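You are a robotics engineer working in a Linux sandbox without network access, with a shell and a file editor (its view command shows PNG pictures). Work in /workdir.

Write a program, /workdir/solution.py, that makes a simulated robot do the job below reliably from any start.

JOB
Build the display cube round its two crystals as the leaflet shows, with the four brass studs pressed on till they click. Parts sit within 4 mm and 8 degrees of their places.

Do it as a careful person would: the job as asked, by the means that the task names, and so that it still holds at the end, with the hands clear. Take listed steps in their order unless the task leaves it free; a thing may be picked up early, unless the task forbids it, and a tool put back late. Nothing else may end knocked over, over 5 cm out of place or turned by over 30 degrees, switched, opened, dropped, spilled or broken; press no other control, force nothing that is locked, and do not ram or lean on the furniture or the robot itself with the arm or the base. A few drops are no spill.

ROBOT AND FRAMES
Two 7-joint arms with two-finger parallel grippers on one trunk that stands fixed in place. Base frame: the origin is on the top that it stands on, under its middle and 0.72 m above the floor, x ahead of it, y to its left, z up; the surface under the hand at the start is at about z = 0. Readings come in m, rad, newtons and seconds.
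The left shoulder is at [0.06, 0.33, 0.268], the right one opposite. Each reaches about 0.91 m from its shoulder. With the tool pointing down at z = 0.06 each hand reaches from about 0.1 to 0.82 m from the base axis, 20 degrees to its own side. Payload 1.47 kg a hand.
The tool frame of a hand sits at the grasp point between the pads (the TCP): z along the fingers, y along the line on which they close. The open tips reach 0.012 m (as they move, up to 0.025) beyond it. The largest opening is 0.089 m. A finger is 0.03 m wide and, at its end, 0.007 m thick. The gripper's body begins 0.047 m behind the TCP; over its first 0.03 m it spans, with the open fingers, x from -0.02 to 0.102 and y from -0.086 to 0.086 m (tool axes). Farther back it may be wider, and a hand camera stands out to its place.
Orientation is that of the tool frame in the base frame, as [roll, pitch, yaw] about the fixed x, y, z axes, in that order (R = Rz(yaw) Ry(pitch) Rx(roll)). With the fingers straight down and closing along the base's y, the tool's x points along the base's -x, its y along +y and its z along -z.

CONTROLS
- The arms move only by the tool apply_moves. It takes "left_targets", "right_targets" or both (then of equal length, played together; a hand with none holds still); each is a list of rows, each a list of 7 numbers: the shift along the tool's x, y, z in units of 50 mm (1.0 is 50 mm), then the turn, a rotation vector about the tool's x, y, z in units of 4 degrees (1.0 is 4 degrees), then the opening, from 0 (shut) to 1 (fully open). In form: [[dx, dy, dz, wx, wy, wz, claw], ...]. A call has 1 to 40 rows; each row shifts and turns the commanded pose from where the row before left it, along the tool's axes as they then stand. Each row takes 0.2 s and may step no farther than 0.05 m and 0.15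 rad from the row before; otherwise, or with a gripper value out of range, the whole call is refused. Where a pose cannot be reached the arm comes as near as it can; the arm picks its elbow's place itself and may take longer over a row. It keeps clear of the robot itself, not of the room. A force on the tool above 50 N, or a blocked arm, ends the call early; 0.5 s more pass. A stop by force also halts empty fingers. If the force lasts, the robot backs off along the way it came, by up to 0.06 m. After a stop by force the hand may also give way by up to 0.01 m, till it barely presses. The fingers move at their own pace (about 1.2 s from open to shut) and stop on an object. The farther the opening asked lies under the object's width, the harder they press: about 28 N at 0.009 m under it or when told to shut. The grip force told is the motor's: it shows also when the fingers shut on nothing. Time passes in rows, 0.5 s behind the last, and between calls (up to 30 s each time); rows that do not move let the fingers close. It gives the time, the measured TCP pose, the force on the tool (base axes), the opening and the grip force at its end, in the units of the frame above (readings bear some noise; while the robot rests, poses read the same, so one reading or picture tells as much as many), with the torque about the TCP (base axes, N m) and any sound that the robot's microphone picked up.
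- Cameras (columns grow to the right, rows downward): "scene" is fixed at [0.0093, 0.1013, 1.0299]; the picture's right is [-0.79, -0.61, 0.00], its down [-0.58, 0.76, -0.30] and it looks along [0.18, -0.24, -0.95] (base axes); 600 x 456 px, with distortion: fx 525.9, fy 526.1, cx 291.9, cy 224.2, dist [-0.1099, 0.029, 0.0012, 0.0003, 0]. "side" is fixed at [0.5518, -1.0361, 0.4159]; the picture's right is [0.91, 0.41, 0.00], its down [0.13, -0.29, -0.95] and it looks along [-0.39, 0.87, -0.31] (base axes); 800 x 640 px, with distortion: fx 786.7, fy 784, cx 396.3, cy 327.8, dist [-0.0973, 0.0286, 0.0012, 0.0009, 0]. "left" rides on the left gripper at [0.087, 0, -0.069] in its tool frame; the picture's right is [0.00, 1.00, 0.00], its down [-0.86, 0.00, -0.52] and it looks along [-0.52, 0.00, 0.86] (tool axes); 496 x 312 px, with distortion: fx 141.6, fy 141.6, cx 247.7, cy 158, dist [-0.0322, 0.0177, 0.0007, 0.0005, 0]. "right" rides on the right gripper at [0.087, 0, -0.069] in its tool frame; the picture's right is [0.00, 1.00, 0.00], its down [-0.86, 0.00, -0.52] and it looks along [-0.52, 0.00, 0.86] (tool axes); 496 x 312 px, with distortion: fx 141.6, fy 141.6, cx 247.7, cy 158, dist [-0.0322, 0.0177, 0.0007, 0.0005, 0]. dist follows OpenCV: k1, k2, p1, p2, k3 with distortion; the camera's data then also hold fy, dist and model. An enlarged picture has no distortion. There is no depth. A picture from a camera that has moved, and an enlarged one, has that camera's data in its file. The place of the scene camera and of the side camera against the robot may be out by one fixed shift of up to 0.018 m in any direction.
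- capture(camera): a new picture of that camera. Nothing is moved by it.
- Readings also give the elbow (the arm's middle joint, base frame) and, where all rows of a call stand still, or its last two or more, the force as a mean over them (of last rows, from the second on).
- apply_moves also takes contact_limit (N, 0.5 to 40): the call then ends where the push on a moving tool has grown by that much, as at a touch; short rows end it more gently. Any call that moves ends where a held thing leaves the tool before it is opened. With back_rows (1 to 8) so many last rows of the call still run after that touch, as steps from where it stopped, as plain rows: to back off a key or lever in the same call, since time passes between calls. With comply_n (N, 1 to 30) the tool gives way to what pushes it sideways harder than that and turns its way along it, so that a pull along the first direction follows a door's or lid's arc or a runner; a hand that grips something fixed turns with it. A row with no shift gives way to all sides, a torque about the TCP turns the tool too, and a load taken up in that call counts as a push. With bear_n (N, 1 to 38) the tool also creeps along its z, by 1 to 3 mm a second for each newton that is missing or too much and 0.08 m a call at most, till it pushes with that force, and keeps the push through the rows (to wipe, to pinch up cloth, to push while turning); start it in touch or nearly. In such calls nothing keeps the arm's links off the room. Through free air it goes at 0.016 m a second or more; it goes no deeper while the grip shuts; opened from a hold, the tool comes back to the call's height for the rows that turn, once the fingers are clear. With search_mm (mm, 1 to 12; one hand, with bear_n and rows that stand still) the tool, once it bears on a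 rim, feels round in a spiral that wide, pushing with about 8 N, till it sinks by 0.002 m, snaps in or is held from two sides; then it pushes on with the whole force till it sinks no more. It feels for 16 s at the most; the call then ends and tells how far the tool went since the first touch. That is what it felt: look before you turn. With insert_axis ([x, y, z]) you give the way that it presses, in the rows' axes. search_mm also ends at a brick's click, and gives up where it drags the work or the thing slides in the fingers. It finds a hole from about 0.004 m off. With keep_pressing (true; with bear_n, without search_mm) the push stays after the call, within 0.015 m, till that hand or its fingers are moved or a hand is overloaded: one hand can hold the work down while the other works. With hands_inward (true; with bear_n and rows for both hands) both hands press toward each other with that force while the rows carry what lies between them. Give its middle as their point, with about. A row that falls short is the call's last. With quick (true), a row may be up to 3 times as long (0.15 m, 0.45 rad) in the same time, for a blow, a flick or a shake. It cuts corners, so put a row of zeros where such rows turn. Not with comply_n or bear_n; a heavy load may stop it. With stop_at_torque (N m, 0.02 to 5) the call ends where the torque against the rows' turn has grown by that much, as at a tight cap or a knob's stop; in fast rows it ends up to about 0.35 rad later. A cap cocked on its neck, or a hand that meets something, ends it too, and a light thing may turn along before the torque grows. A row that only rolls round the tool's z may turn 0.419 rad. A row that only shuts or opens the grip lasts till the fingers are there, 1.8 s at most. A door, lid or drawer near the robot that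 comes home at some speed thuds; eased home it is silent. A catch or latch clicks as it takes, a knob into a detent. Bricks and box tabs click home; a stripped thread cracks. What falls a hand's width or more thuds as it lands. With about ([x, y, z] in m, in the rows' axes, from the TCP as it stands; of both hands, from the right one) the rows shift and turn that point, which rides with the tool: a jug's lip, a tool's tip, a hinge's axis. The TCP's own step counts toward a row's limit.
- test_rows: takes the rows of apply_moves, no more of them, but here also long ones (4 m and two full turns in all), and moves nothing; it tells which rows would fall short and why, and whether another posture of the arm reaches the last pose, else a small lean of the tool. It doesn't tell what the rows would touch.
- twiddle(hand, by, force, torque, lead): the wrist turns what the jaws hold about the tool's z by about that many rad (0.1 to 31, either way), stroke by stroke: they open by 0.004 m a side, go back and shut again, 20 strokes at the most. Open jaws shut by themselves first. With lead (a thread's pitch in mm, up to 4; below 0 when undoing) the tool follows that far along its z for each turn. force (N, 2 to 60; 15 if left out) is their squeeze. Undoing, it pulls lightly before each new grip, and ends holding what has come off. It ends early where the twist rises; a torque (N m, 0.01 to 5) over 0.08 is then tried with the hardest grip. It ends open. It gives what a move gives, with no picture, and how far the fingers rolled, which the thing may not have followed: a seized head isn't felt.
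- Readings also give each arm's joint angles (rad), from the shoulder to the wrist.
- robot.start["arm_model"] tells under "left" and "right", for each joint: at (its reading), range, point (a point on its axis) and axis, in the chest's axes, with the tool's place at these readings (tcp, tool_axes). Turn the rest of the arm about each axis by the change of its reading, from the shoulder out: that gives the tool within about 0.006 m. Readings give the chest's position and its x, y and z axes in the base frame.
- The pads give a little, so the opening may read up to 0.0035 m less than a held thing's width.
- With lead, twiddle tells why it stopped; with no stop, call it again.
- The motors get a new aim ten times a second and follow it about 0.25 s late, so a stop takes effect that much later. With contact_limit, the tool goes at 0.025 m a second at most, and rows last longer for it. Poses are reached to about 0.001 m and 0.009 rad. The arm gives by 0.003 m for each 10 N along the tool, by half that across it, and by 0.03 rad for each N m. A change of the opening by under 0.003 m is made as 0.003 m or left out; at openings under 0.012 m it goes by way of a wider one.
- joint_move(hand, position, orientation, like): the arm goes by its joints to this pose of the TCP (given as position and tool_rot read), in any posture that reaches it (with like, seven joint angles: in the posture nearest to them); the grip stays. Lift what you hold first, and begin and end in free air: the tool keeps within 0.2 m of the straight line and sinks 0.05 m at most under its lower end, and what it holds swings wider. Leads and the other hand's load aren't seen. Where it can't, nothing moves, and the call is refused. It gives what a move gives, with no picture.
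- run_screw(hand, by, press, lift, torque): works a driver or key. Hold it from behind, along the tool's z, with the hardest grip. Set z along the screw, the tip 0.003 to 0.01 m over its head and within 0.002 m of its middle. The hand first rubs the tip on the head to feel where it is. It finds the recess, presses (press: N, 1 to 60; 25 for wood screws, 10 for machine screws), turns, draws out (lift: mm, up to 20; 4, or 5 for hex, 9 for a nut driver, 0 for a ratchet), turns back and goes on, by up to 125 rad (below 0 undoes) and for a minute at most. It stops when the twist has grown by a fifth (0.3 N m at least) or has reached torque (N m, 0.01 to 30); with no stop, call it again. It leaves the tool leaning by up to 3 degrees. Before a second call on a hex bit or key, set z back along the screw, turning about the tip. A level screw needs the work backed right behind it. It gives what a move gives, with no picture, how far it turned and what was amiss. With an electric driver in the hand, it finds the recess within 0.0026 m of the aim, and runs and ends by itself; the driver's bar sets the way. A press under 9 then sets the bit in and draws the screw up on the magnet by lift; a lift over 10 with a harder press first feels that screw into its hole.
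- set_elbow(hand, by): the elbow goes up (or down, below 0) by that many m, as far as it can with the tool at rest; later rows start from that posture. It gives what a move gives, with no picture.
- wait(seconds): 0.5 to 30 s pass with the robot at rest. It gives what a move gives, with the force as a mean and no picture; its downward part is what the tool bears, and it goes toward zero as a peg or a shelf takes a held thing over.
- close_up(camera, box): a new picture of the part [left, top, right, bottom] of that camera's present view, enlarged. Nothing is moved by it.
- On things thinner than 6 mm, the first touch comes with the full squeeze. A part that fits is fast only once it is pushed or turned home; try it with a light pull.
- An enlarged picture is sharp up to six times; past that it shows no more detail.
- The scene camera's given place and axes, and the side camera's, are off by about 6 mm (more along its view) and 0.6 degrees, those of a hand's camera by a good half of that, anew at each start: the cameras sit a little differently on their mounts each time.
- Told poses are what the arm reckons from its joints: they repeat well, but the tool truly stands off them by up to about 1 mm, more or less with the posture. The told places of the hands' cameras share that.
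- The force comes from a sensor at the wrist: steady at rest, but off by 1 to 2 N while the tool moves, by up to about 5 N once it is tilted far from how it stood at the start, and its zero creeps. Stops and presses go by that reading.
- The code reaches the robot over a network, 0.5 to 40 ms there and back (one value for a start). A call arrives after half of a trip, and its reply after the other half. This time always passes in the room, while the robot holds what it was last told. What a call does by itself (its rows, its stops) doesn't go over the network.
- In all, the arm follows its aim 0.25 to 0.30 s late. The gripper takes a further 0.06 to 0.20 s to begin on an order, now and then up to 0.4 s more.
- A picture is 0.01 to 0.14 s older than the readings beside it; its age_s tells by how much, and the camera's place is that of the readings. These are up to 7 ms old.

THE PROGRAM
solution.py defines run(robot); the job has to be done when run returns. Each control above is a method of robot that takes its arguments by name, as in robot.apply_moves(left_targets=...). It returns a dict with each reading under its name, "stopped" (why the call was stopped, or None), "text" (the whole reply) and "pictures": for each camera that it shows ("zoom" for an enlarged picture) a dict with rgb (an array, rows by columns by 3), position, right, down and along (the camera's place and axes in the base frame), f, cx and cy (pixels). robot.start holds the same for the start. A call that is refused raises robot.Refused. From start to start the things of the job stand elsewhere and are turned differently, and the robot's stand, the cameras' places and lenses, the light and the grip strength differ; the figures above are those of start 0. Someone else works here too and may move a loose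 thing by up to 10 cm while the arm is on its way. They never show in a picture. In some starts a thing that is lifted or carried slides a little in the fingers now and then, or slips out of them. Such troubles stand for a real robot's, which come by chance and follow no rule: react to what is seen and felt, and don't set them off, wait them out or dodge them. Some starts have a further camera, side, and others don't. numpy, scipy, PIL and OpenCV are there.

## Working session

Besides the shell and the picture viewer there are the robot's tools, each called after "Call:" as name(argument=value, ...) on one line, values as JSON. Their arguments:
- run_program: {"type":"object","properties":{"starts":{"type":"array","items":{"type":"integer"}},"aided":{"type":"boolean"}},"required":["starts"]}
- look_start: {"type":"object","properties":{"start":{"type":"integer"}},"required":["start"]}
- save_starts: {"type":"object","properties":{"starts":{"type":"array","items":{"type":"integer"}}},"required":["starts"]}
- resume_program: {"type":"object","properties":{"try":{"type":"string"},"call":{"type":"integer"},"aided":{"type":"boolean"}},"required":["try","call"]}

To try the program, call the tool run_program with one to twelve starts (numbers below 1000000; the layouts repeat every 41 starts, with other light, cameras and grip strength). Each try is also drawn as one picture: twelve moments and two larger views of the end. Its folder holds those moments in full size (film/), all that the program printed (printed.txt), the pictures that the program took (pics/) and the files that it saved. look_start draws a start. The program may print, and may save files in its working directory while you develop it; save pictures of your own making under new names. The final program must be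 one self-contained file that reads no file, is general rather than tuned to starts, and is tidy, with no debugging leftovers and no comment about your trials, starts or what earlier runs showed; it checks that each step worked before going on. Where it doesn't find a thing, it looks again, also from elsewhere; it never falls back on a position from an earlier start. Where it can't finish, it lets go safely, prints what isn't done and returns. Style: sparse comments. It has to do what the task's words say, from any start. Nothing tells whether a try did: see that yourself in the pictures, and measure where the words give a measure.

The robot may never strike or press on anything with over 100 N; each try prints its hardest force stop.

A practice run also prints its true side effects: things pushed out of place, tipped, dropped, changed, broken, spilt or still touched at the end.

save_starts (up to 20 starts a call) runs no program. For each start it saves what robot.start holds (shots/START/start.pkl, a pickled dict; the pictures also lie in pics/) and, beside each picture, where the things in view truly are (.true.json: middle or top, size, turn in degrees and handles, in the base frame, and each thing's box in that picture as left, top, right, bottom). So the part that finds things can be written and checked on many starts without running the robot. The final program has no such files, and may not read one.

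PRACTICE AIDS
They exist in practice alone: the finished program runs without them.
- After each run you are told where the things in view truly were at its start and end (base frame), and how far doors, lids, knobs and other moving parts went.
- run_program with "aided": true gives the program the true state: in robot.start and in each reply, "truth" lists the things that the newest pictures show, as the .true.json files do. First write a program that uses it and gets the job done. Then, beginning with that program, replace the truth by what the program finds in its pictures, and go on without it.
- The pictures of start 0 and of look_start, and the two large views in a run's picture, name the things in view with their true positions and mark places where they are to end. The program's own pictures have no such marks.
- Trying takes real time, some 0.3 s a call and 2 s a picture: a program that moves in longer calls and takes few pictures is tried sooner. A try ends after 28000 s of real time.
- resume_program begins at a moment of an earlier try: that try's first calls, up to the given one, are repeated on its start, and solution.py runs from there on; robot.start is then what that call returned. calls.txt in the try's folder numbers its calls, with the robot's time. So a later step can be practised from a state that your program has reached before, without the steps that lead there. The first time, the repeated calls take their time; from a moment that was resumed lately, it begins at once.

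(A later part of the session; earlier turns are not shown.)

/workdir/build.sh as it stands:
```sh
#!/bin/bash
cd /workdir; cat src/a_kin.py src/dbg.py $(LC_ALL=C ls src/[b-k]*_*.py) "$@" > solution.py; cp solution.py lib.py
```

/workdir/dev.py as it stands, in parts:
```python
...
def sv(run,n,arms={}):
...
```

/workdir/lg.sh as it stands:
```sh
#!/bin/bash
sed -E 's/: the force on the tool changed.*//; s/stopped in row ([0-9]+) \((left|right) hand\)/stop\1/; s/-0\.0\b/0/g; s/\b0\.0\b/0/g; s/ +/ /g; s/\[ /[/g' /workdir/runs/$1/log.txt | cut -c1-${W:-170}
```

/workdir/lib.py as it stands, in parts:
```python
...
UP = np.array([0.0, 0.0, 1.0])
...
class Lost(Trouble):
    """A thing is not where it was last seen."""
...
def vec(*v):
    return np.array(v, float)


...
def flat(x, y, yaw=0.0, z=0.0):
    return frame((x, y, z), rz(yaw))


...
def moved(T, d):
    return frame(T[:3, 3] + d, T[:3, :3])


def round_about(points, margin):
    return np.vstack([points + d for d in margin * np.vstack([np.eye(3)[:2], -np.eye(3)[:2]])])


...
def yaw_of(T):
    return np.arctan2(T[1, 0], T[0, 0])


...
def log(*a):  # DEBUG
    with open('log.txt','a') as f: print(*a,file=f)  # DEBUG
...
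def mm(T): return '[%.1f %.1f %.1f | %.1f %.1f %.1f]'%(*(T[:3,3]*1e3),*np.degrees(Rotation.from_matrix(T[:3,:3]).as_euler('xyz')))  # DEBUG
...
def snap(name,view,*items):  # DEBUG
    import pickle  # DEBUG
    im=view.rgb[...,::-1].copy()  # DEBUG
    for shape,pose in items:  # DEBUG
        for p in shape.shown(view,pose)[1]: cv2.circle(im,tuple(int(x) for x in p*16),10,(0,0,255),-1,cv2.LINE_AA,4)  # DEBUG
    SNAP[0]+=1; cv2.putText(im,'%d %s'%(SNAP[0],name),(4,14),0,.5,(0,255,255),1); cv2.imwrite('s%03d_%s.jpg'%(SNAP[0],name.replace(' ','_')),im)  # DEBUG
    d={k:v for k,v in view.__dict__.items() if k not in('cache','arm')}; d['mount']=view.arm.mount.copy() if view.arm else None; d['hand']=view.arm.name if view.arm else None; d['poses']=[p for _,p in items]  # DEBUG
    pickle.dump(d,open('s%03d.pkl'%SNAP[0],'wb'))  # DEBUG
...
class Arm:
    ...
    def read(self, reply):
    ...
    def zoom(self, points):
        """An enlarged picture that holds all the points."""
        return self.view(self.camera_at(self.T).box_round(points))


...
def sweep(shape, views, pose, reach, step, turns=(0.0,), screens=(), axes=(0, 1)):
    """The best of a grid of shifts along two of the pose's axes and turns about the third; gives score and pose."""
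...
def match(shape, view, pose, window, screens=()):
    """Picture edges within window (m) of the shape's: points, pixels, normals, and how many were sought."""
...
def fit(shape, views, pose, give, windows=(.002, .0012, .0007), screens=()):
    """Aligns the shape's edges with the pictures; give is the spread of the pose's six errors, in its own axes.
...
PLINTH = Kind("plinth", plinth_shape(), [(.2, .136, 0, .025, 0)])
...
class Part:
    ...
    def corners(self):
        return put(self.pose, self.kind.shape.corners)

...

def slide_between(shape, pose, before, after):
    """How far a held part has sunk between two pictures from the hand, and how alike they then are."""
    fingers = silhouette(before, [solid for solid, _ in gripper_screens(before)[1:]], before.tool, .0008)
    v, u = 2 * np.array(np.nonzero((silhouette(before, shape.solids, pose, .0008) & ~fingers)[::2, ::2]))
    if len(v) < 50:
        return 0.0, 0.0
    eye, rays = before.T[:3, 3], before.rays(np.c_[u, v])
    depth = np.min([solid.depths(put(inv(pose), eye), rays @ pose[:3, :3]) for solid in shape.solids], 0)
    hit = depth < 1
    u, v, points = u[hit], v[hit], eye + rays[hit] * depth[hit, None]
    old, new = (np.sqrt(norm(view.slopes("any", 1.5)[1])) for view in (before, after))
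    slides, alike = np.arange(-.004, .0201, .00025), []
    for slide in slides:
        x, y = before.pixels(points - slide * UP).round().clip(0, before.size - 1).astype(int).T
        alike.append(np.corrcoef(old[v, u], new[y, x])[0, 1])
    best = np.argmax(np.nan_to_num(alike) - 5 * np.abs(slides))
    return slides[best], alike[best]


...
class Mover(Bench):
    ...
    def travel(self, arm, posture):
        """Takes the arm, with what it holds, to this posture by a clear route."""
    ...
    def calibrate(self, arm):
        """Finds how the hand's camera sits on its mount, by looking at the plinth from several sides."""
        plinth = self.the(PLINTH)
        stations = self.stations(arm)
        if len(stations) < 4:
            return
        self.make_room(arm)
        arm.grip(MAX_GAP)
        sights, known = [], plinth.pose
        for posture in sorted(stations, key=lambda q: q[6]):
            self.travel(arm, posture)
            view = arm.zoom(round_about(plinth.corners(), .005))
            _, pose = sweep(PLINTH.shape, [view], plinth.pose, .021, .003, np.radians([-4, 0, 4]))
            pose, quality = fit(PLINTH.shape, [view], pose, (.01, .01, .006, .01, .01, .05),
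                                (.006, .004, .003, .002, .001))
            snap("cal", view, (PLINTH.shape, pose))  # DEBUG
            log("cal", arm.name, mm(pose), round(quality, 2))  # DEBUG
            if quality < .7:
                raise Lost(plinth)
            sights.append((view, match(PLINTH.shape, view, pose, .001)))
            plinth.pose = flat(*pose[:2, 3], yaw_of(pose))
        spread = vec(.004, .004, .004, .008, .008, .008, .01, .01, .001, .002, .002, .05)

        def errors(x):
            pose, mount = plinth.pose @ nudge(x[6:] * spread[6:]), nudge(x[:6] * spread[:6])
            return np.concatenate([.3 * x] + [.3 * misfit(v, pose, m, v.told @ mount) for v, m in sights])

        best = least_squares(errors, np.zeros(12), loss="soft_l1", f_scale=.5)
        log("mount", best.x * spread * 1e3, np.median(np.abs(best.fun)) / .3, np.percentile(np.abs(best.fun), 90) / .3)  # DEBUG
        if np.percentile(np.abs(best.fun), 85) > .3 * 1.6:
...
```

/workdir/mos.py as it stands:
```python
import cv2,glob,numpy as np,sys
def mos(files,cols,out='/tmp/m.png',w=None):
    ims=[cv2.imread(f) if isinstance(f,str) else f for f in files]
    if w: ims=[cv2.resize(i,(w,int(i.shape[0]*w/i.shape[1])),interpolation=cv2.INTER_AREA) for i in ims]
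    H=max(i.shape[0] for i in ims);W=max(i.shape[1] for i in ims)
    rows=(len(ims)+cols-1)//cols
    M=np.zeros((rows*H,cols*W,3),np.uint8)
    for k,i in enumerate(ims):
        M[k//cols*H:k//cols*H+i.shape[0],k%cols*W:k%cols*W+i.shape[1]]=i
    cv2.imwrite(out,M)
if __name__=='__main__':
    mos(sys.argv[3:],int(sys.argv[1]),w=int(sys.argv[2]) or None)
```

Call:
run_program(starts=[6,7,9,10], aided=true)

```text
start 6: the program ran to its end; ended at 880 s after 622 calls; force stops 0; side effects: none; picture: runs/023_start6/film.png
truly, at the start (base frame, m): cube plinth middle [0.312, -0.1, 0.02], turned -90.0 degrees; tall crystal middle [0.185, -0.181, 0.035], turned 78.0 degrees; squat crystal middle [0.294, -0.28, 0.022], turned -89.0 degrees; mirror pane middle [0.395, 0.212, 0.066], turned -77.0 degrees; side pane middle [0.24, 0.217, 0.065], turned -77.0 degrees; side pane middle [0.258, 0.139, 0.065], turned -77.0 degrees; chrome clip middle [0.449, -0.057, 0.015], turned -123.0 degrees; chrome clip middle [0.429, -0.357, 0.015], turned -74.0 degrees; chrome clip middle [0.329, -0.36, 0.015], turned 62.0 degrees; chrome clip middle [0.156, -0.473, 0.015], turned 29.0 degrees; top pane middle [0.313, -0.533, 0.014], turned 0.0 degrees; brass stud middle [0.096, -0.035, 0.008], turned 110.0 degrees; brass stud middle [0.062, -0.151, 0.008], turned -110.0 degrees; brass stud middle [0.103, -0.107, 0.008], turned 31.0 degrees; brass stud middle [0.184, -0.325, 0.008], turned 36.0 degrees; short branch middle [0.232, -0.868, 0.037], turned 90.0 degrees
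truly, at the end (base frame, m): cube plinth middle [0.312, -0.1, 0.02], turned -90.0 degrees; tall crystal middle [0.303, -0.069, 0.053], turned -13.0 degrees; squat crystal middle [0.303, -0.132, 0.04], turned -89.0 degrees; mirror pane middle [0.368, -0.1, 0.074], turned -90.0 degrees; side pane middle [0.312, -0.178, 0.073], turned -90.0 degrees; side pane middle [0.312, -0.022, 0.073], turned -90.0 degrees; chrome clip middle [0.281, -0.022, 0.133], turned -91.0 degrees; chrome clip middle [0.281, -0.179, 0.133], turned -90.0 degrees; chrome clip middle [0.344, -0.022, 0.133], turned 90.0 degrees; chrome clip middle [0.345, -0.179, 0.133], turned 90.0 degrees; top pane middle [0.312, -0.1, 0.148], turned 89.0 degrees; brass stud middle [0.344, -0.022, 0.147], turned 79.0 degrees; brass stud middle [0.345, -0.179, 0.147], turned -139.0 degrees; brass stud middle [0.281, -0.022, 0.147], turned 62.0 degrees; brass stud middle [0.281, -0.179, 0.147], turned 5.0 degrees
the cube is built

start 7: the program ran to its end; ended at 381 s after 332 calls; force stops 0; side effects: none; picture: runs/023_start7/film.png
truly, at the start (base frame, m): cube plinth middle [0.312, 0.1, 0.02], turned -90.0 degrees; tall crystal middle [0.147, 0.071, 0.035], turned -155.0 degrees; squat crystal middle [0.423, 0.169, 0.022], turned 66.0 degrees; mirror pane middle [0.376, 0.339, 0.066], turned -112.0 degrees; side pane middle [0.251, 0.431, 0.065], turned -112.0 degrees; side pane middle [0.222, 0.357, 0.065], turned -112.0 degrees; chrome clip middle [0.177, -0.148, 0.015], turned 85.0 degrees; chrome clip middle [0.441, 0.068, 0.015], turned -131.0 degrees; chrome clip middle [0.184, -0.081, 0.015], turned 68.0 degrees; chrome clip middle [0.281, -0.245, 0.015], turned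 -179.0 degrees; top pane middle [0.414, -0.159, 0.014], turned -91.0 degrees; brass stud middle [0.311, -0.037, 0.008], turned -76.0 degrees; brass stud middle [0.11, -0.03, 0.008], turned 8.0 degrees; brass stud middle [0.16, -0.271, 0.008], turned 144.0 degrees; brass stud middle [0.254, -0.198, 0.008], turned 40.0 degrees; display cube leaflet middle [0.596, 0.1, 0.133], turned -90.0 degrees
truly, at the end (base frame, m): cube plinth middle [0.312, 0.1, 0.02], turned -90.0 degrees; tall crystal middle [0.305, 0.131, 0.053], turned 108.0 degrees; squat crystal middle [0.304, 0.07, 0.04], turned 165.0 degrees; mirror pane middle [0.376, 0.339, 0.066], turned -112.0 degrees; side pane middle [0.251, 0.431, 0.065], turned -112.0 degrees; side pane middle [0.222, 0.357, 0.065], turned -112.0 degrees; chrome clip middle [0.177, -0.148, 0.015], turned 85.0 degrees; chrome clip middle [0.441, 0.068, 0.015], turned -131.0 degrees; chrome clip middle [0.184, -0.081, 0.015], turned 68.0 degrees; chrome clip middle [0.281, -0.245, 0.015], turned -179.0 degrees; top pane middle [0.414, -0.159, 0.014], turned -91.0 degrees; brass stud middle [0.311, -0.037, 0.008], turned -76.0 degrees; brass stud middle [0.11, -0.03, 0.008], turned 8.0 degrees; brass stud middle [0.16, -0.271, 0.008], turned 144.0 degrees; brass stud middle [0.254, -0.198, 0.008], turned 40.0 degrees; short branch middle [0.232, -0.668, 0.037], turned 90.0 degrees
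stopped: can't find the squat crystal
not done: squat crystal, mirror, side pane, side pane, clip, clip, clip, clip, top pane, stud, stud, stud, stud

start 9: the program ran to its end; ended at 88 s after 89 calls; force stops 0; side effects: none; picture: runs/023_start9/film.png
truly, at the start (base frame, m): cube plinth middle [0.238, 0.017, 0.02], turned -95.0 degrees; tall crystal middle [0.308, -0.18, 0.035], turned -137.0 degrees; squat crystal middle [0.44, -0.045, 0.022], turned -58.0 degrees; mirror pane middle [0.364, 0.263, 0.066], turned -102.0 degrees; side pane middle [0.225, 0.332, 0.065], turned -102.0 degrees; side pane middle [0.209, 0.254, 0.065], turned -102.0 degrees; chrome clip middle [0.355, -0.063, 0.015], turned 43.0 degrees; chrome clip middle [0.432, -0.218, 0.015], turned -113.0 degrees; chrome clip middle [0.189, -0.116, 0.015], turned 51.0 degrees; chrome clip middle [0.345, -0.106, 0.015], turned 134.0 degrees; top pane middle [0.312, -0.339, 0.014], turned -68.0 degrees; brass stud middle [0.428, -0.113, 0.008], turned -49.0 degrees; brass stud middle [0.199, -0.376, 0.008], turned -76.0 degrees; brass stud middle [0.353, 0.025, 0.008], turned -156.0 degrees; brass stud middle [0.452, 0.014, 0.008], turned 49.0 degrees; display cube leaflet middle [0.587, -0.013, 0.133], turned -89.0 degrees
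truly, at the end (base frame, m): cube plinth middle [0.238, 0.017, 0.02], turned -95.0 degrees; tall crystal middle [0.308, -0.18, 0.035], turned -137.0 degrees; squat crystal middle [0.44, -0.045, 0.022], turned -58.0 degrees; mirror pane middle [0.364, 0.263, 0.066], turned -102.0 degrees; side pane middle [0.225, 0.332, 0.065], turned -102.0 degrees; side pane middle [0.209, 0.254, 0.065], turned -102.0 degrees; chrome clip middle [0.355, -0.063, 0.015], turned 43.0 degrees; chrome clip middle [0.432, -0.218, 0.015], turned -113.0 degrees; chrome clip middle [0.189, -0.116, 0.015], turned 51.0 degrees; chrome clip middle [0.345, -0.106, 0.015], turned 134.0 degrees; top pane middle [0.312, -0.339, 0.014], turned -68.0 degrees; brass stud middle [0.428, -0.113, 0.008], turned -49.0 degrees; brass stud middle [0.199, -0.376, 0.008], turned -76.0 degrees; brass stud middle [0.353, 0.025, 0.008], turned -156.0 degrees; brass stud middle [0.452, 0.014, 0.008], turned 49.0 degrees; short branch middle [0.232, -0.768, 0.037], turned 90.0 degrees
stopped: the plinth can't be measured
not done: tall crystal, squat crystal, mirror, side pane, side pane, clip, clip, clip, clip, top pane, stud, stud, stud, stud

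start 10: the program ran to its end; ended at 331 s after 299 calls; force stops 0; side effects: none; picture: runs/023_start10/film.png
truly, at the start (base frame, m): cube plinth middle [0.273, 0.014, 0.02], turned 77.0 degrees; tall crystal middle [0.446, -0.041, 0.035], turned 29.0 degrees; squat crystal middle [0.426, 0.083, 0.022], turned -151.0 degrees; mirror pane middle [0.409, 0.249, 0.066], turned -102.0 degrees; side pane middle [0.27, 0.319, 0.065], turned -102.0 degrees; side pane middle [0.254, 0.241, 0.065], turned -102.0 degrees; chrome clip middle [0.148, 0.119, 0.015], turned 37.0 degrees; chrome clip middle [0.15, -0.078, 0.015], turned 29.0 degrees; chrome clip middle [0.169, -0.416, 0.015], turned 108.0 degrees; chrome clip middle [0.418, -0.138, 0.015], turned -31.0 degrees; top pane middle [0.32, -0.229, 0.014], turned -89.0 degrees; brass stud middle [0.068, -0.035, 0.008], turned -122.0 degrees; brass stud middle [0.154, -0.127, 0.008], turned -126.0 degrees; brass stud middle [0.106, -0.227, 0.008], turned -112.0 degrees; brass stud middle [0.397, -0.356, 0.008], turned -64.0 degrees; pane holder middle [0.311, 0.27, 0.014], turned -102.0 degrees
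truly, at the end (base frame, m): cube plinth middle [0.273, 0.014, 0.02], turned 77.0 degrees; tall crystal middle [0.446, -0.041, 0.035], turned 29.0 degrees; squat crystal middle [0.426, 0.083, 0.022], turned -151.0 degrees; mirror pane middle [0.409, 0.249, 0.066], turned -102.0 degrees; side pane middle [0.27, 0.319, 0.065], turned -102.0 degrees; side pane middle [0.254, 0.241, 0.065], turned -102.0 degrees; chrome clip middle [0.148, 0.119, 0.015], turned 37.0 degrees; chrome clip middle [0.15, -0.078, 0.015], turned 29.0 degrees; chrome clip middle [0.169, -0.416, 0.015], turned 108.0 degrees; chrome clip middle [0.418, -0.138, 0.015], turned -31.0 degrees; top pane middle [0.32, -0.229, 0.014], turned -89.0 degrees; brass stud middle [0.068, -0.035, 0.008], turned -122.0 degrees; brass stud middle [0.154, -0.127, 0.008], turned -126.0 degrees; brass stud middle [0.106, -0.227, 0.008], turned -112.0 degrees; brass stud middle [0.397, -0.356, 0.008], turned -64.0 degrees; short branch middle [0.232, -0.768, 0.037], turned 90.0 degrees
stopped: the plinth can't be measured
not done: tall crystal, squat crystal, mirror, side pane, side pane, clip, clip, clip, clip, top pane, stud, stud, stud, stud
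```

```bash
cd /workdir; W=200 ./lg.sh 023_start9 | head -30; echo; W=200 ./lg.sh 023_start10 | head -50; echo; W=200 ./lg.sh 023_start7 | tail -62
```

```text
outlook left [359.8 22.3 380.3 | -165.4 0.1 91.0] 7 396 4.2
outlook left [242.5 -110.6 380.8 | -165.3 0 -89.0] 8 173 15.3
surveyed ('le', '') ('pl', 'TRUE[-0.5 1.5 0. ] t0') ('to', 'TRUE[-5.4 -1.2 0.5] t0') ('ra', '') ('mi', 'TRUE[2. 12.9 0. ] t0') ('si', 'TRUE[-12.8 2.1 0.5] t0') ('si', 'TRUE[-13.2 1.9 0.5] t0') ('st', 
cal left [234.1 10.7 1.7 | -0.1 -0.1 -95.1] 0.51
LOST the plinth is not where it was
outlook left [361.8 -107.9 380.5 | -165.4 0 90.9] 8 340 41.1
surveyed ('le', '') ('to', 'TRUE[-3.3 -2.2 0.5] t0') ('pl', 'TRUE[-8.8 1.1 0. ] t0') ('ra', '') ('mi', 'TRUE[1.1 18. 0. ] t0') ('si', 'TRUE[-18.2 1.2 0.5] t0') ('si', 'TRUE[-18.6 0.9 0.5] t0') ('sq', 
cal left [234.8 15.8 -9.7 | -0.2 -0.3 -95.2] 0.96
cal left [237.4 13.7 -9.6 | 0 0 -95.2] 0.98
cal left [236.9 18.3 -2.2 | 0.1 0 -95.5] 0.46
LOST the plinth is not where it was
outlook left [362.1 -107.3 380.2 | -165.4 0 91.0] 8 344 57.4
surveyed ('le', '') ('to', 'TRUE[-1.8 -2.3 0.5] t0') ('pl', 'TRUE[-8.7 1.1 0. ] t0') ('ra', 'OLD[-18.2 1.1 0. ] t0') ('mi', 'TRUE[1.1 17.8 0. ] t0') ('si', 'TRUE[-18.1 1.2 0.5] t0') ('si', 'TRUE[-18.5
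cal left [234.9 15.9 -9.5 | -0.2 -0.3 -95.1] 0.95
cal left [237.3 16.9 -3.0 | 0 0.1 -95.1] 0.6
LOST the plinth is not where it was
outlook left [362.9 -108.0 379.6 | -165.2 -0.1 90.8] 8 355 71.0
surveyed ('le', '') ('to', 'TRUE[-3.4 -2.2 0.5] t0') ('pl', 'TRUE[-8.7 1. 0. ] t0') ('ra', 'OLD[-17.9 1.2 0. ] t0') ('mi', 'TRUE[1.2 17.6 0. ] t0') ('si', 'TRUE[-17.8 1.3 0.5] t0') ('si', 'TRUE[-18.2 
cal left [234.9 15.7 -9.7 | -0.2 -0.3 -95.2] 0.95
cal left [237.4 13.5 -9.4 | 0 0 -95.2] 0.98
cal left [235.7 10.4 -1.9 | 0 -0.3 -95.3] 0.46
LOST the plinth is not where it was

outlook right [354.6 -84.5 381.2 | -165.2 0.1 89.9] 8 365 5.3
outlook left [235.3 -83.8 380.5 | -165.3 0.2 -90.1] 9 184 17.2
surveyed ('le', '') ('pl', 'TRUE[-5.5 5.5 -0. ] t0') ('ra', 'OLD[9.7 -7.6 -0. ] t0') ('mi', 'TRUE[-7.4 -8. -0. ] t0') ('si', 'TRUE[11.2 -8.6 0.5] t0') ('si', 'TRUE[10.8 -6.6 0.5] t0') ('to', 'TRUE[1.4
cal left [274.4 16.3 -2.3 | -0.2 -0.1 77.5] 0.99
cal left [274.2 16.1 -1.7 | -0.3 0 77.7] 0.99
cal left [272.1 15.9 -1.7 | 0 0 77.6] 0.96
cal left [270.9 14.8 -1.1 | 0 0 77.6] 0.92
cal left [272.0 13.9 -2.0 | 0 0 77.6] 0.95
cal left [274.4 13.0 -2.4 | -0.1 0.1 77.7] 0.98
cal left [273.3 12.5 -1.9 | -0.3 0.2 77.6] 0.99
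cal left [275.9 13.4 -1.0 | -0.1 -0.1 77.6] 0.99
mount [-0.9102 0.5202 -1.0761 2.4266 -4.361 1.9349 0.5164 2.5248 -0.8537 -7.2334 0.1757 -2.653 ] 0.2658997590151018 0.7111603121941811
bias [0. 0. -0.8538] [273.6 14.4 0 | 0 0 77.5]
cal right [277.4 16.5 7.5 | -0.1 -0.1 77.3] 0.91
cal right [270.6 12.0 1.3 | 0 0.1 77.3] 0.45
LOST the plinth is not where it was
outlook right [354.1 -84.9 380.9 | -165.6 -0.1 90.0] 8 359 77.8
outlook right [355.1 44.0 381.5 | -165.4 0.1 90.1] 8 230 84.1
outlook left [235.4 -82.8 381.8 | -165.3 0.2 -90.1] 9 132 93.8
surveyed ('le', '') ('pl', 'TRUE[-5.1 5.6 -0. ] t0') ('ra', 'OLD[9.6 -7.7 -0. ] t0') ('mi', 'TRUE[-7.4 -7.9 -0. ] t0') ('si', 'TRUE[11.1 -8.7 0.5] t0') ('si', 'TRUE[10.7 -6.6 0.5] t0') ('to', 'TRUE[-0
cal left [273.8 14.6 0.1 | -0.1 0.1 77.5] 0.99
cal left [273.5 14.5 0.2 | -0.2 0.1 77.4] 0.99
cal left [273.9 14.3 0.2 | -0.1 0.1 77.5] 0.96
cal left [273.3 14.6 0.9 | -0.1 0.1 77.5] 0.91
cal left [273.6 14.4 0 | -0.1 -0.1 77.4] 0.96
cal left [273.5 14.6 -0.3 | -0.1 0 77.5] 0.98
cal left [273.4 14.6 0.3 | -0.4 0 77.5] 0.99
cal left [273.8 14.5 0.9 | 0 -0.1 77.5] 0.98
mount [-0.5867 0.5232 -0.768 2.837 -5.3166 -0.0029 -0.0467 0.1019 -0.1637 -6.4964 1.4681 1.8231] 0.23903073917266493 0.6267117417984779
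bias [0. 0. -1.0176] [273.6 14.5 0 | 0 0 77.6]
cal right [278.0 16.9 7.3 | -0.1 -0.1 77.3] 0.91
cal right [272.4 19.1 -1.2 | 0 0.3 77.4] 0.37
LOST the plinth is not where it was
outlook right [354.5 -85.1 380.7 | -165.5 0.1 89.7] 8 361 158.1
outlook right [354.5 44.7 381.2 | -165.2 0 89.9] 7 231 164.5
outlook left [234.3 -82.5 381.6 | -165.0 0.1 -89.9] 9 134 175.2
surveyed ('le', '') ('pl', 'TRUE[-5.4 5.6 -0. ] t0') ('ra', 'OLD[9.6 -7.6 -0. ] t0') ('mi', 'TRUE[-7.4 -8.1 -0. ] t0') ('si', 'TRUE[11. -8.5 0.5] t0') ('si', 'TRUE[10.6 -6.6 0.5] t0') ('to', 'TRUE[-0.
SWING OFF None [0.6221 -1.1488 -0.0764 2.4188 -0.6153 1.2793 1.4721] [1.183 -0.679 -0.229 2.033 2.269 -1.436 -1.288]
cal left [273.7 14.8 -0.2 | -0.1 0.1 77.6] 0.99
cal left [273.5 14.8 0 | -0.3 0.1 77.5] 0.99
cal left [273.4 14.5 0 | -0.1 0.1 77.6] 0.96
cal left [273.9 14.2 0.7 | -0.1 0.1 77.6] 0.93
cal left [273.9 14.4 -0.4 | -0.1 -0.1 77.4] 0.95
cal left [273.3 14.6 -0.6 | 0 0 77.6] 0.98
cal left [273.6 14.4 0 | -0.4 0 77.6] 0.99
cal left [273.3 14.4 1.2 | 0 -0.1 77.6] 0.99
mount [-1.253 0.5693 -0.5789 2.9673 -4.3739 6.4288 0.1595 -0.2344 -0.3114 -6.2749 -0.1202 -5.3853] 0.26454972427634466 0.7131371549695446
bias [0. 0. -1.329] [273.6 14.5 0 | 0 0 77.2]
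cal right [277.6 16.7 7.5 | -0.1 -0.1 77.3] 0.92
cal right [272.0 19.4 -1.3 | -0.1 0.3 77.3] 0.43

cal left [310.4 99.8 0.7 | 0.1 0.1 -90.0] 0.89
mount [2.2914 -0.1863 3.0451 -4.8868 10.8076 4.3251 0.1641 0.66 0.3209 0.0096 -1.4652 -4.8085] 0.3536344428227605 0.9525723087202898
bias [0. 0. -1.0689] [311.0 99.7 0 | 0 0 -90.2]
cal right [308.5 103.8 0.1 | -0.1 0 -90.4] 0.52
LOST the plinth is not where it was
outlook right [347.8 14.9 380.4 | -165.3 -0.2 89.1] 7 364 150.1
outlook left [228.3 13.7 377.4 | -165.8 -0.5 -91.3] 9 184 160.2
surveyed ('le', '') ('pl', 'TRUE[1.1 -0.3 0. ] t0') ('ra', 'OLD[8.2 1.7 -0. ] t0') ('mi', 'TRUE[1.8 -6.1 -0. ] t0') ('si', 'TRUE[9.9 0.9 0.5] t0') ('si', 'TRUE[9.4 2.9 0.5] t0') ('to', 'TRUE[1.1 -2.1 
cal left [310.8 100.2 -0.1 | 0 0 -90.3] 0.93
cal left [310.5 100.0 0.1 | 0 0 -90.3] 0.96
cal left [309.8 99.9 0.3 | 0 -0.1 -90.3] 0.9
cal left [310.8 99.8 -0.2 | 0 -0.2 -90.2] 0.98
cal left [310.7 99.7 -0.2 | 0.2 -0.3 -90.3] 0.9
cal left [310.7 99.7 -0.4 | 0 -0.1 -90.3] 0.98
cal left [311.3 100.1 -0.2 | 0.1 0 -90.3] 0.96
cal left [311.2 99.7 0.7 | 0.1 0.1 -90.3] 0.9
mount [2.7469 -0.2001 2.9789 -4.5706 8.4896 0.4677 -0.1717 -0.4952 -0.0862 1.1476 -1.8206 3.1429] 0.27559810253223915 0.7704711859427403
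bias [0. 0. -1.155] [310.7 99.9 0 | 0 0 -90.1]
cal right [305.2 99.0 4.5 | -0.1 0 -90.4] 0.95
cal right [305.9 102.3 5.8 | 0 0.1 -90.2] 0.94
cal right [310.8 102.0 6.9 | 0 -0.1 -90.4] 0.95
cal right [311.8 103.9 7.0 | 0 0 -90.3] 0.94
cal right [314.2 103.6 4.9 | 0 -0.3 -90.3] 0.99
cal right [310.9 100.7 6.4 | -0.1 0 -90.2] 0.99
cal right [312.9 97.8 5.5 | -0.1 0 -90.2] 0.99
cal right [309.0 98.3 6.8 | -0.1 0 -90.4] 0.95
mount [0.1684 0.54 7.5845 -1.0136 -2.1076 -9.6904 -2.8399 1.2267 -0.9287 -1.815 -2.1372 9.7566] 0.3904292369095035 1.2551914475244788
bias [-0.4438 1.3023 -0.9287] [310.7 99.9 0 | 0 0 -89.8]
leaflet [590.6 100.7 0 | 0 0 -91.0] [597.0 99.3 0 | 0 0 -90.3] 0.9473684210526315
reviewed ('le', '') ('pl', 'TRUE[-0.1 1.3 0. ] t0') ('to', 'TRUE[0.3 -1.2 0.5] t0') ('ra', 'OLD[-0.3 2.7 0. ] t0') ('mi', 'TRUE[2.8 -0.3 0. ] t0') ('si', 'TRUE[0.1 2.9 0.5] t0') ('si', 'TRUE[-0.5 2.8 
pick tall crystal right 0 0.0285 0.016 232.9
 sight tall crystal [144.8 70.0 0 | 0 0 0] off [0.8 -1.4 0 | 0 0 0] 0.59 0.88 TRUE[2.2 1. -0. ] t0
 gap 0.0281 [0.2 0.3 0.1] [-0.6 0.3 0.1 | -0.1 -0.2 0.1] None
 grip [-0.6 1.3 0 | 0 0 0] 0.7 TRUE[0.9 -3.5 -0. ] t0
 lifted 0.0281 [0. 0.7 -0.6] None
 measure plinth [-0.2 -0.2 0 | 0 0 0] 0.95 TRUE[0.1 1.5 -0. ] t0
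 load 0 0.56 0.0281 TRUE[1.4 -1.9 0.3] t0
 measure plinth [0.3 -0.1 0 | 0 0 0] 0.97 TRUE[-0.2 1.6 0. ] t0
 at [-0.2 1.0 4.9 | -0.1 0 -0.1] [0.6 1.2 0.7] 0.0281
 load 0 0.52 0.0281 TRUE[0.9 -1.8 0.1] t0
 at [-0.1 0.7 5.0 | 0.2 0.1 0] [1.3 4.2 5.4] 0.0281
 load 0 0.51 0.0281 TRUE[0.7 -2.4 0. ] t0
 at [1.0 1.9 -0.3 | -1.1 0.5 1.4] [-1.5 0.9 6.8] 0.0281
 measure tall crystal [-32.2 -7.3 17.2 | -0.9 0 90.4] 0.62 TRUE[1.9 -1.5 0.7] t0
pick squat crystal right 0 0.0375 0.016 290.3
 sight squat crystal [421.0 168.0 0 | 0 0 0] off [-3.4 -0.6 0 | 0 0 0] 0.71 0.76 TRUE[2. 1. 0.5] t0
 gap 0.0377 [0. 0.4 -0.3] [-0.4 -0.2 -0.2 | -0.1 0 0] None
 grip [0.1 -0.5 0 | 0 0 0] 0.47 TRUE[0.7 -2.5 0.5] t0
 lifted 0.0377 [-0.1 0.2 -1.2] None
 measure plinth [0.1 0.9 0 | 0 0 0] 0.96 TRUE[-0.3 0.7 0. ] t0
 DROPPED squat crystal [303.1 67.5 80.3 | -179.7 0.1 90.1] None
LOST the squat crystal is not where it was
 TRUTH squat crystal [((0.303, 0.069, 0.039), 0), ((0.304, 0.069, 0.04), 0)]
outlook right [354.0 -119.2 373.2 | -165.3 -0.1 0.1] 3 6 312.2
outlook left [235.4 7.2 377.8 | -165.7 -0.4 -90.4] 5 3 318.8
outlook left [116.2 138.7 377.5 | -165.5 -0.6 -90.4] 6 0 324.1
outlook left [360.7 271.3 377.1 | -165.8 -0.3 -0.3] 6 0 332.2
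outlook right [233.0 -378.2 373.9 | -165.3 -0.1 0.2] 6 0 338.1
outlook right [233.9 -119.4 373.7 | -165.1 0.1 90.6] 7 0 344.9
outlook left [240.6 401.3 377.3 | -165.8 -0.4 -0.4] 5 0 351.3
outlook right [354.1 10.1 372.8 | -165.5 0.3 90.5] 8 0 357.4
outlook right [114.2 -120.2 373.0 | -165.4 -0.2 90.1] 6 0 366.7
```

```bash
cd /workdir && ls runs/023_start7/*.jpg | tail -22 | tr '\n' ' '; python mos.py 3 496 runs/023_start9/s001*.jpg runs/023_start9/s004*.jpg runs/023_start10/s010*.jpg $(ls runs/023_start7/s*grip_tall*.jpg) $(ls runs/023_start7/s*sight_tall*.jpg) $(ls runs/023_start7/s*grip_squat*.jpg)
```

```text
runs/023_start7/s024_cal.jpg runs/023_start7/s025_cal.jpg runs/023_start7/s026_cal.jpg runs/023_start7/s027_cal.jpg runs/023_start7/s028_cal.jpg runs/023_start7/s029_cal.jpg runs/023_start7/s030_cal.jpg runs/023_start7/s031_cal.jpg runs/023_start7/s032_cal.jpg runs/023_start7/s033_cal.jpg runs/023_start7/s034_cal.jpg runs/023_start7/s035_sight_tall_crystal.jpg runs/023_start7/s036_grip_tall_crystal.jpg runs/023_start7/s037_measure_plinth.jpg runs/023_start7/s038_load_tall_crystal.jpg runs/023_start7/s039_measure_plinth.jpg runs/023_start7/s040_load_tall_crystal.jpg runs/023_start7/s041_load_tall_crystal.jpg runs/023_start7/s042_measure_tall_crystal.jpg runs/023_start7/s043_sight_squat_crystal.jpg runs/023_start7/s044_grip_squat_crystal.jpg runs/023_start7/s045_measure_plinth.jpg 
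```

View /tmp/m.png

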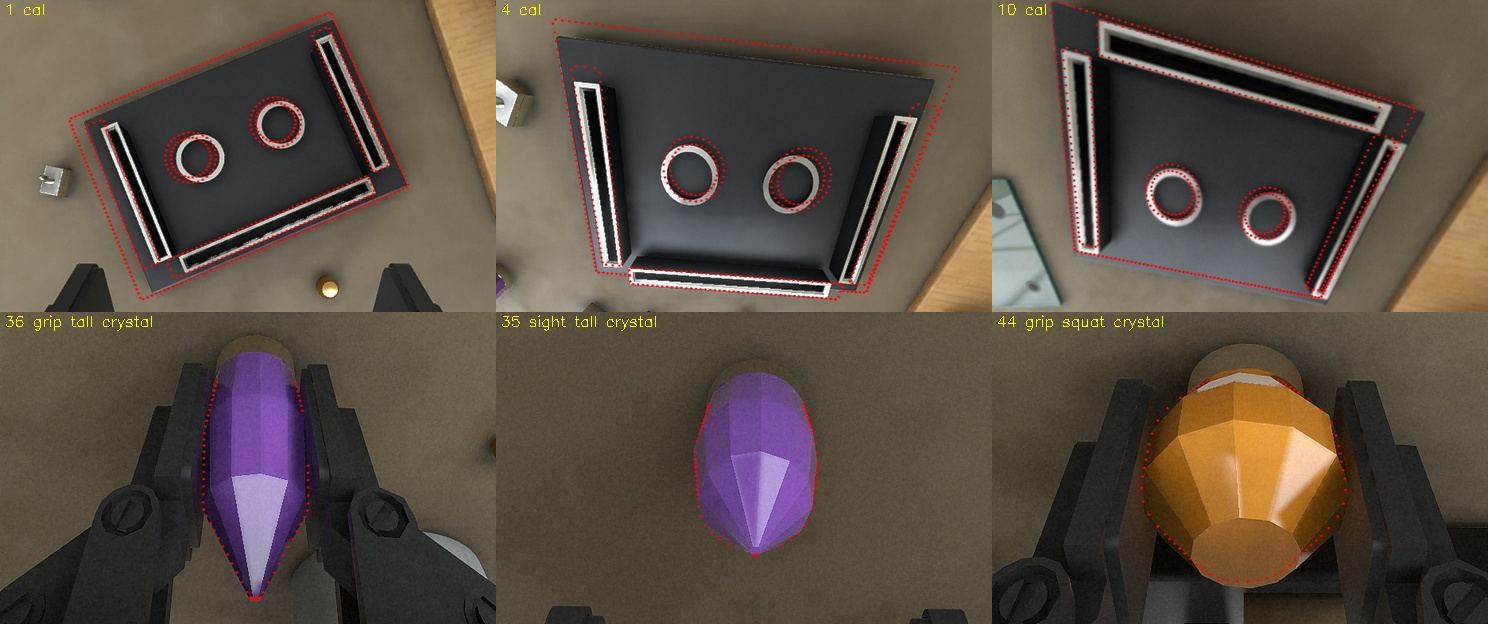

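```bash
cd /workdir && W=190 ./lg.sh 017_start2 | grep -n -E "pick|DROP|LOST|TRUTH|TROUBLE|load" | awk '!/load 0 /' | head -70; tail -5 runs/023_start7/calls.txt; grep -n "" runs/023_start7/calls.txt | sed -n '255,275p' | cut -c1-200
```

```text
78:pick tall crystal right 0 0.0285 0.016 57.1
80:pick tall crystal right 0 0.0285 0.016 64.6
92:pick squat crystal right 0 0.0375 0.016 90.4
94:LOST the squat crystal is not where it was
95: TRUTH squat crystal [((0.394, -0.244, 0.022), 0)]
106:pick squat crystal left 0 0.0375 0.016 103.3
108:pick squat crystal left 0 0.0375 0.016 113.9
121:pick mirror left 0 0.005 0.016 139.5
211:TROUBLE the mirror doesn't go in
214:pick mirror left 0 0.005 0.016 251.6
227:pick side pane right 0 0.005 0.016 286.4
240:pick side pane right 0 0.005 0.016 333.2
253:pick clip left 0 0.0132 0.016 368.4
286: load 3.5 0.74 0.0128 TRUE[-0.4 -2. 0.6] t0
289: load 3.5 0.73 0.0128 TRUE[-0.3 -1.2 0.1] t0
293:pick clip left -0.2 0.0132 0.016 482.8
300: DROPPED clip [288.8 -227.1 180.5 | 180.0 11.4 -60.2] stopped (left hand): the held thing left the tool; the commanded pose is now the measured one
301:LOST the clip is not where it was
302: TRUTH clip [((0.268, -0.431, 0.015), 0), ((0.277, -0.011, 0.133), 0), ((0.286, -0.313, 0.015), 0), ((0.343, -0.213, 0.007), 90)]
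313:pick clip left -0.3 0.02 0.016 relay 501.8
315:LOST the clip is not where it was
316: TRUTH clip [((0.268, -0.431, 0.015), 0), ((0.277, -0.011, 0.133), 0), ((0.286, -0.313, 0.015), 0), ((0.343, -0.213, 0.007), 90)]
340:pick clip left -0.3 0.02 0.016 relay 519.6
342:pick clip left -0.2 0.0132 0.016 530.5
344:pick clip left -0.2 0.0132 0.016 533.2
346:LOST the clip is not where it was
347: TRUTH clip [((0.268, -0.431, 0.015), 0), ((0.277, -0.011, 0.133), 0), ((0.286, -0.313, 0.015), 0), ((0.343, -0.213, 0.007), 90)]
392:pick clip left -0.3 0.02 0.016 relay 550.1
394:LOST the clip is not where it was
395: TRUTH clip [((0.268, -0.431, 0.015), 0), ((0.277, -0.011, 0.133), 0), ((0.286, -0.313, 0.015), 0), ((0.343, -0.213, 0.007), 90)]
328 374.0 s joint_move
329 375.9 s joint_move
330 377.9 s joint_move
331 379.6 s joint_move
332 381.2 s joint_move
255:255 317.1 s joint_move
256:256 318.8 s joint_move
257:257 318.8 s capture
258:258 318.9 s close_up
259:259 318.9 s close_up
260:260 319.0 s close_up
261:261 319.1 s close_up
262:262 319.2 s close_up
263:263 322.6 s joint_move
264:264 324.1 s joint_move
265:265 324.2 s capture
266:266 324.3 s close_up
267:267 324.4 s close_up
268:268 324.4 s close_up
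269:269 324.5 s close_up
270:270 324.6 s close_up
271:271 324.7 s close_up
272:272 328.5 s joint_move
273:273 329.6 s joint_move
274:274 330.9 s joint_move
275:275 332.2 s joint_move
```

```bash
cd /workdir && python - <<'E'
def sub(f,a,b):
    s=open(f).read(); assert s.count(a)==1,(f,a,s.count(a)); open(f,'w').write(s.replace(a,b))
sub('src/h_move.py','''        sights, known = [], plinth.pose
        for posture in sorted(stations, key=lambda q: q[6]):
            self.travel(arm, posture)
            view = arm.zoom(round_about(plinth.corners(), .005))
            _, pose = sweep(PLINTH.shape, [view], plinth.pose, .021, .003, np.radians([-4, 0, 4]))
            pose, quality = fit(PLINTH.shape, [view], pose, (.01, .01, .006, .01, .01, .05),
                                (.006, .004, .003, .002, .001))
            snap("cal", view, (PLINTH.shape, pose))  # DEBUG
            log("cal", arm.name, mm(pose), round(quality, 2))  # DEBUG
            if quality < .7:
                raise Lost(plinth)
            sights.append((view, match(PLINTH.shape, view, pose, .001)))
            plinth.pose = flat(*pose[:2, 3], yaw_of(pose))
        spread = vec(.004, .004, .004, .008,''','''        sights, known, height = [], plinth.pose, 0.0
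        for k, posture in enumerate(sorted(stations, key=lambda q: q[6])):
            self.travel(arm, posture)
            view = arm.zoom(round_about(plinth.corners(), .012))
            pose, quality = seek_plinth(view, moved(plinth.pose, height * UP))
            snap("cal", view, (PLINTH.shape, pose))  # DEBUG
            log("cal", arm.name, mm(pose), round(quality, 2))  # DEBUG
            if quality > .7:
                sights.append((view, match(PLINTH.shape, view, pose, .001)))
                plinth.pose, height = flat(*pose[:2, 3], yaw_of(pose)), pose[2, 3]
            elif k > len(sights) or len(stations) == 4:
                raise Lost(plinth)
        spread = vec(.004, .004, .006, .008,''')
sub('src/g_see.py','''def slide_between(''','''def seek_plinth(view, pose):
    """The plinth's pose as told by a camera whose mount may be well off, in depth too; and the fit's quality."""
    best = pose, 0.0
    for rise in (0, .005, -.005, .01, -.01, .015, -.015):
        _, start = sweep(PLINTH.shape, [view], moved(pose, rise * UP), .024, .003, np.radians([-4, 0, 4]))
        found = fit(PLINTH.shape, [view], start, (.01, .01, .006, .01, .01, .05), (.006, .004, .003, .002, .001))
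        best = max(best, found, key=lambda f: f[1])
        if best[1] > .85:
            break
    return best


def slide_between(''')
E
./build.sh; cat > /tmp/t.py <<'E'
import sys,time; sys.path.insert(0,'/workdir')
from dev import *
from lib import *
import glob
for run,p in (('023_start9',flat(.2365,.0175,np.radians(-95))),('023_start10',flat(.2736,.0145,np.radians(77.5))),('023_start7',flat(.311,.1,np.radians(-90)))):
    for f in sorted(glob.glob(f'/workdir/runs/{run}/s*_cal.jpg'))[:12]:
        n=int(f.split('/')[-1][1:4]); v=sv(run,n); t=time.time()
        pose,q=seek_plinth(v,moved(p,vec(.004,-.006,0))); print(run,n,mm(pose),round(q,2),'%.1fs'%(time.time()-t))
E
python /tmp/t.py
```

```text
023_start9 1 [234.9 15.7 -10.0 | -0.3 -0.2 -95.1] 0.95 0.1s
023_start9 2 [234.8 15.8 -9.7 | -0.2 -0.3 -95.1] 0.96 0.1s
023_start9 3 [237.4 13.7 -9.6 | -0.0 0.0 -95.2] 0.98 0.1s
023_start9 4 [241.2 14.5 -9.9 | -0.0 -0.2 -95.4] 0.94 0.2s
023_start9 5 [234.9 15.9 -9.5 | -0.2 -0.3 -95.1] 0.95 0.1s
023_start9 6 [237.7 13.6 -9.9 | -0.0 0.0 -95.2] 0.98 0.2s
023_start9 7 [234.9 15.7 -9.7 | -0.2 -0.3 -95.1] 0.95 0.1s
023_start9 8 [237.4 13.5 -9.4 | -0.0 0.0 -95.2] 0.98 0.1s
023_start9 9 [240.9 14.6 -9.7 | 0.0 -0.2 -95.3] 0.94 0.1s
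023_start10 1 [274.4 16.3 -2.3 | -0.2 -0.1 77.5] 0.99 0.1s
023_start10 2 [274.2 16.1 -1.7 | -0.3 -0.0 77.7] 0.99 0.1s
023_start10 3 [272.1 15.9 -1.7 | -0.0 -0.0 77.6] 0.96 0.1s
023_start10 4 [270.9 14.8 -1.1 | -0.0 0.0 77.6] 0.92 0.1s
023_start10 5 [272.0 13.9 -2.0 | -0.0 -0.0 77.6] 0.95 0.1s
023_start10 6 [274.4 13.0 -2.4 | -0.1 0.1 77.7] 0.98 0.1s
023_start10 7 [273.3 12.5 -1.9 | -0.3 0.2 77.6] 0.99 0.1s
023_start10 8 [275.9 13.4 -1.0 | -0.1 -0.1 77.6] 0.99 0.0s
023_start10 9 [277.4 16.5 7.5 | -0.1 -0.1 77.3] 0.91 0.0s
023_start10 10 [272.6 14.4 8.1 | -0.3 0.1 77.3] 0.88 0.1s
023_start10 11 [273.8 14.6 0.1 | -0.1 0.1 77.5] 0.99 0.0s
023_start10 12 [273.5 14.5 0.2 | -0.2 0.1 77.4] 0.99 0.0s
023_start7 1 [308.0 95.6 1.0 | -0.0 -0.5 -90.3] 0.91 0.1s
023_start7 2 [314.3 95.5 3.2 | 0.2 -0.2 -90.1] 0.96 0.1s
023_start7 3 [316.9 97.5 2.0 | 0.1 -0.1 -90.2] 0.9 0.1s
023_start7 4 [315.7 100.9 1.4 | 0.1 0.1 -90.2] 1.0 0.1s
023_start7 5 [309.1 104.7 1.3 | 0.1 0.2 -90.4] 0.93 0.1s
023_start7 6 [310.1 104.8 3.0 | 0.1 0.2 -90.1] 0.97 0.1s
023_start7 7 [307.0 97.0 2.4 | -0.1 -0.2 -90.1] 0.97 0.1s
023_start7 8 [304.6 102.1 2.4 | 0.0 0.1 -90.2] 0.91 0.1s
023_start7 9 [305.7 100.1 5.3 | -0.1 0.0 -90.5] 0.95 0.1s
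023_start7 10 [311.2 99.6 -0.0 | -0.0 -0.2 -90.0] 0.94 0.1s
023_start7 11 [311.0 99.7 0.3 | 0.0 -0.1 -90.0] 0.94 0.1s
023_start7 12 [312.1 99.3 0.5 | 0.0 -0.0 -89.8] 0.89 0.1s
```

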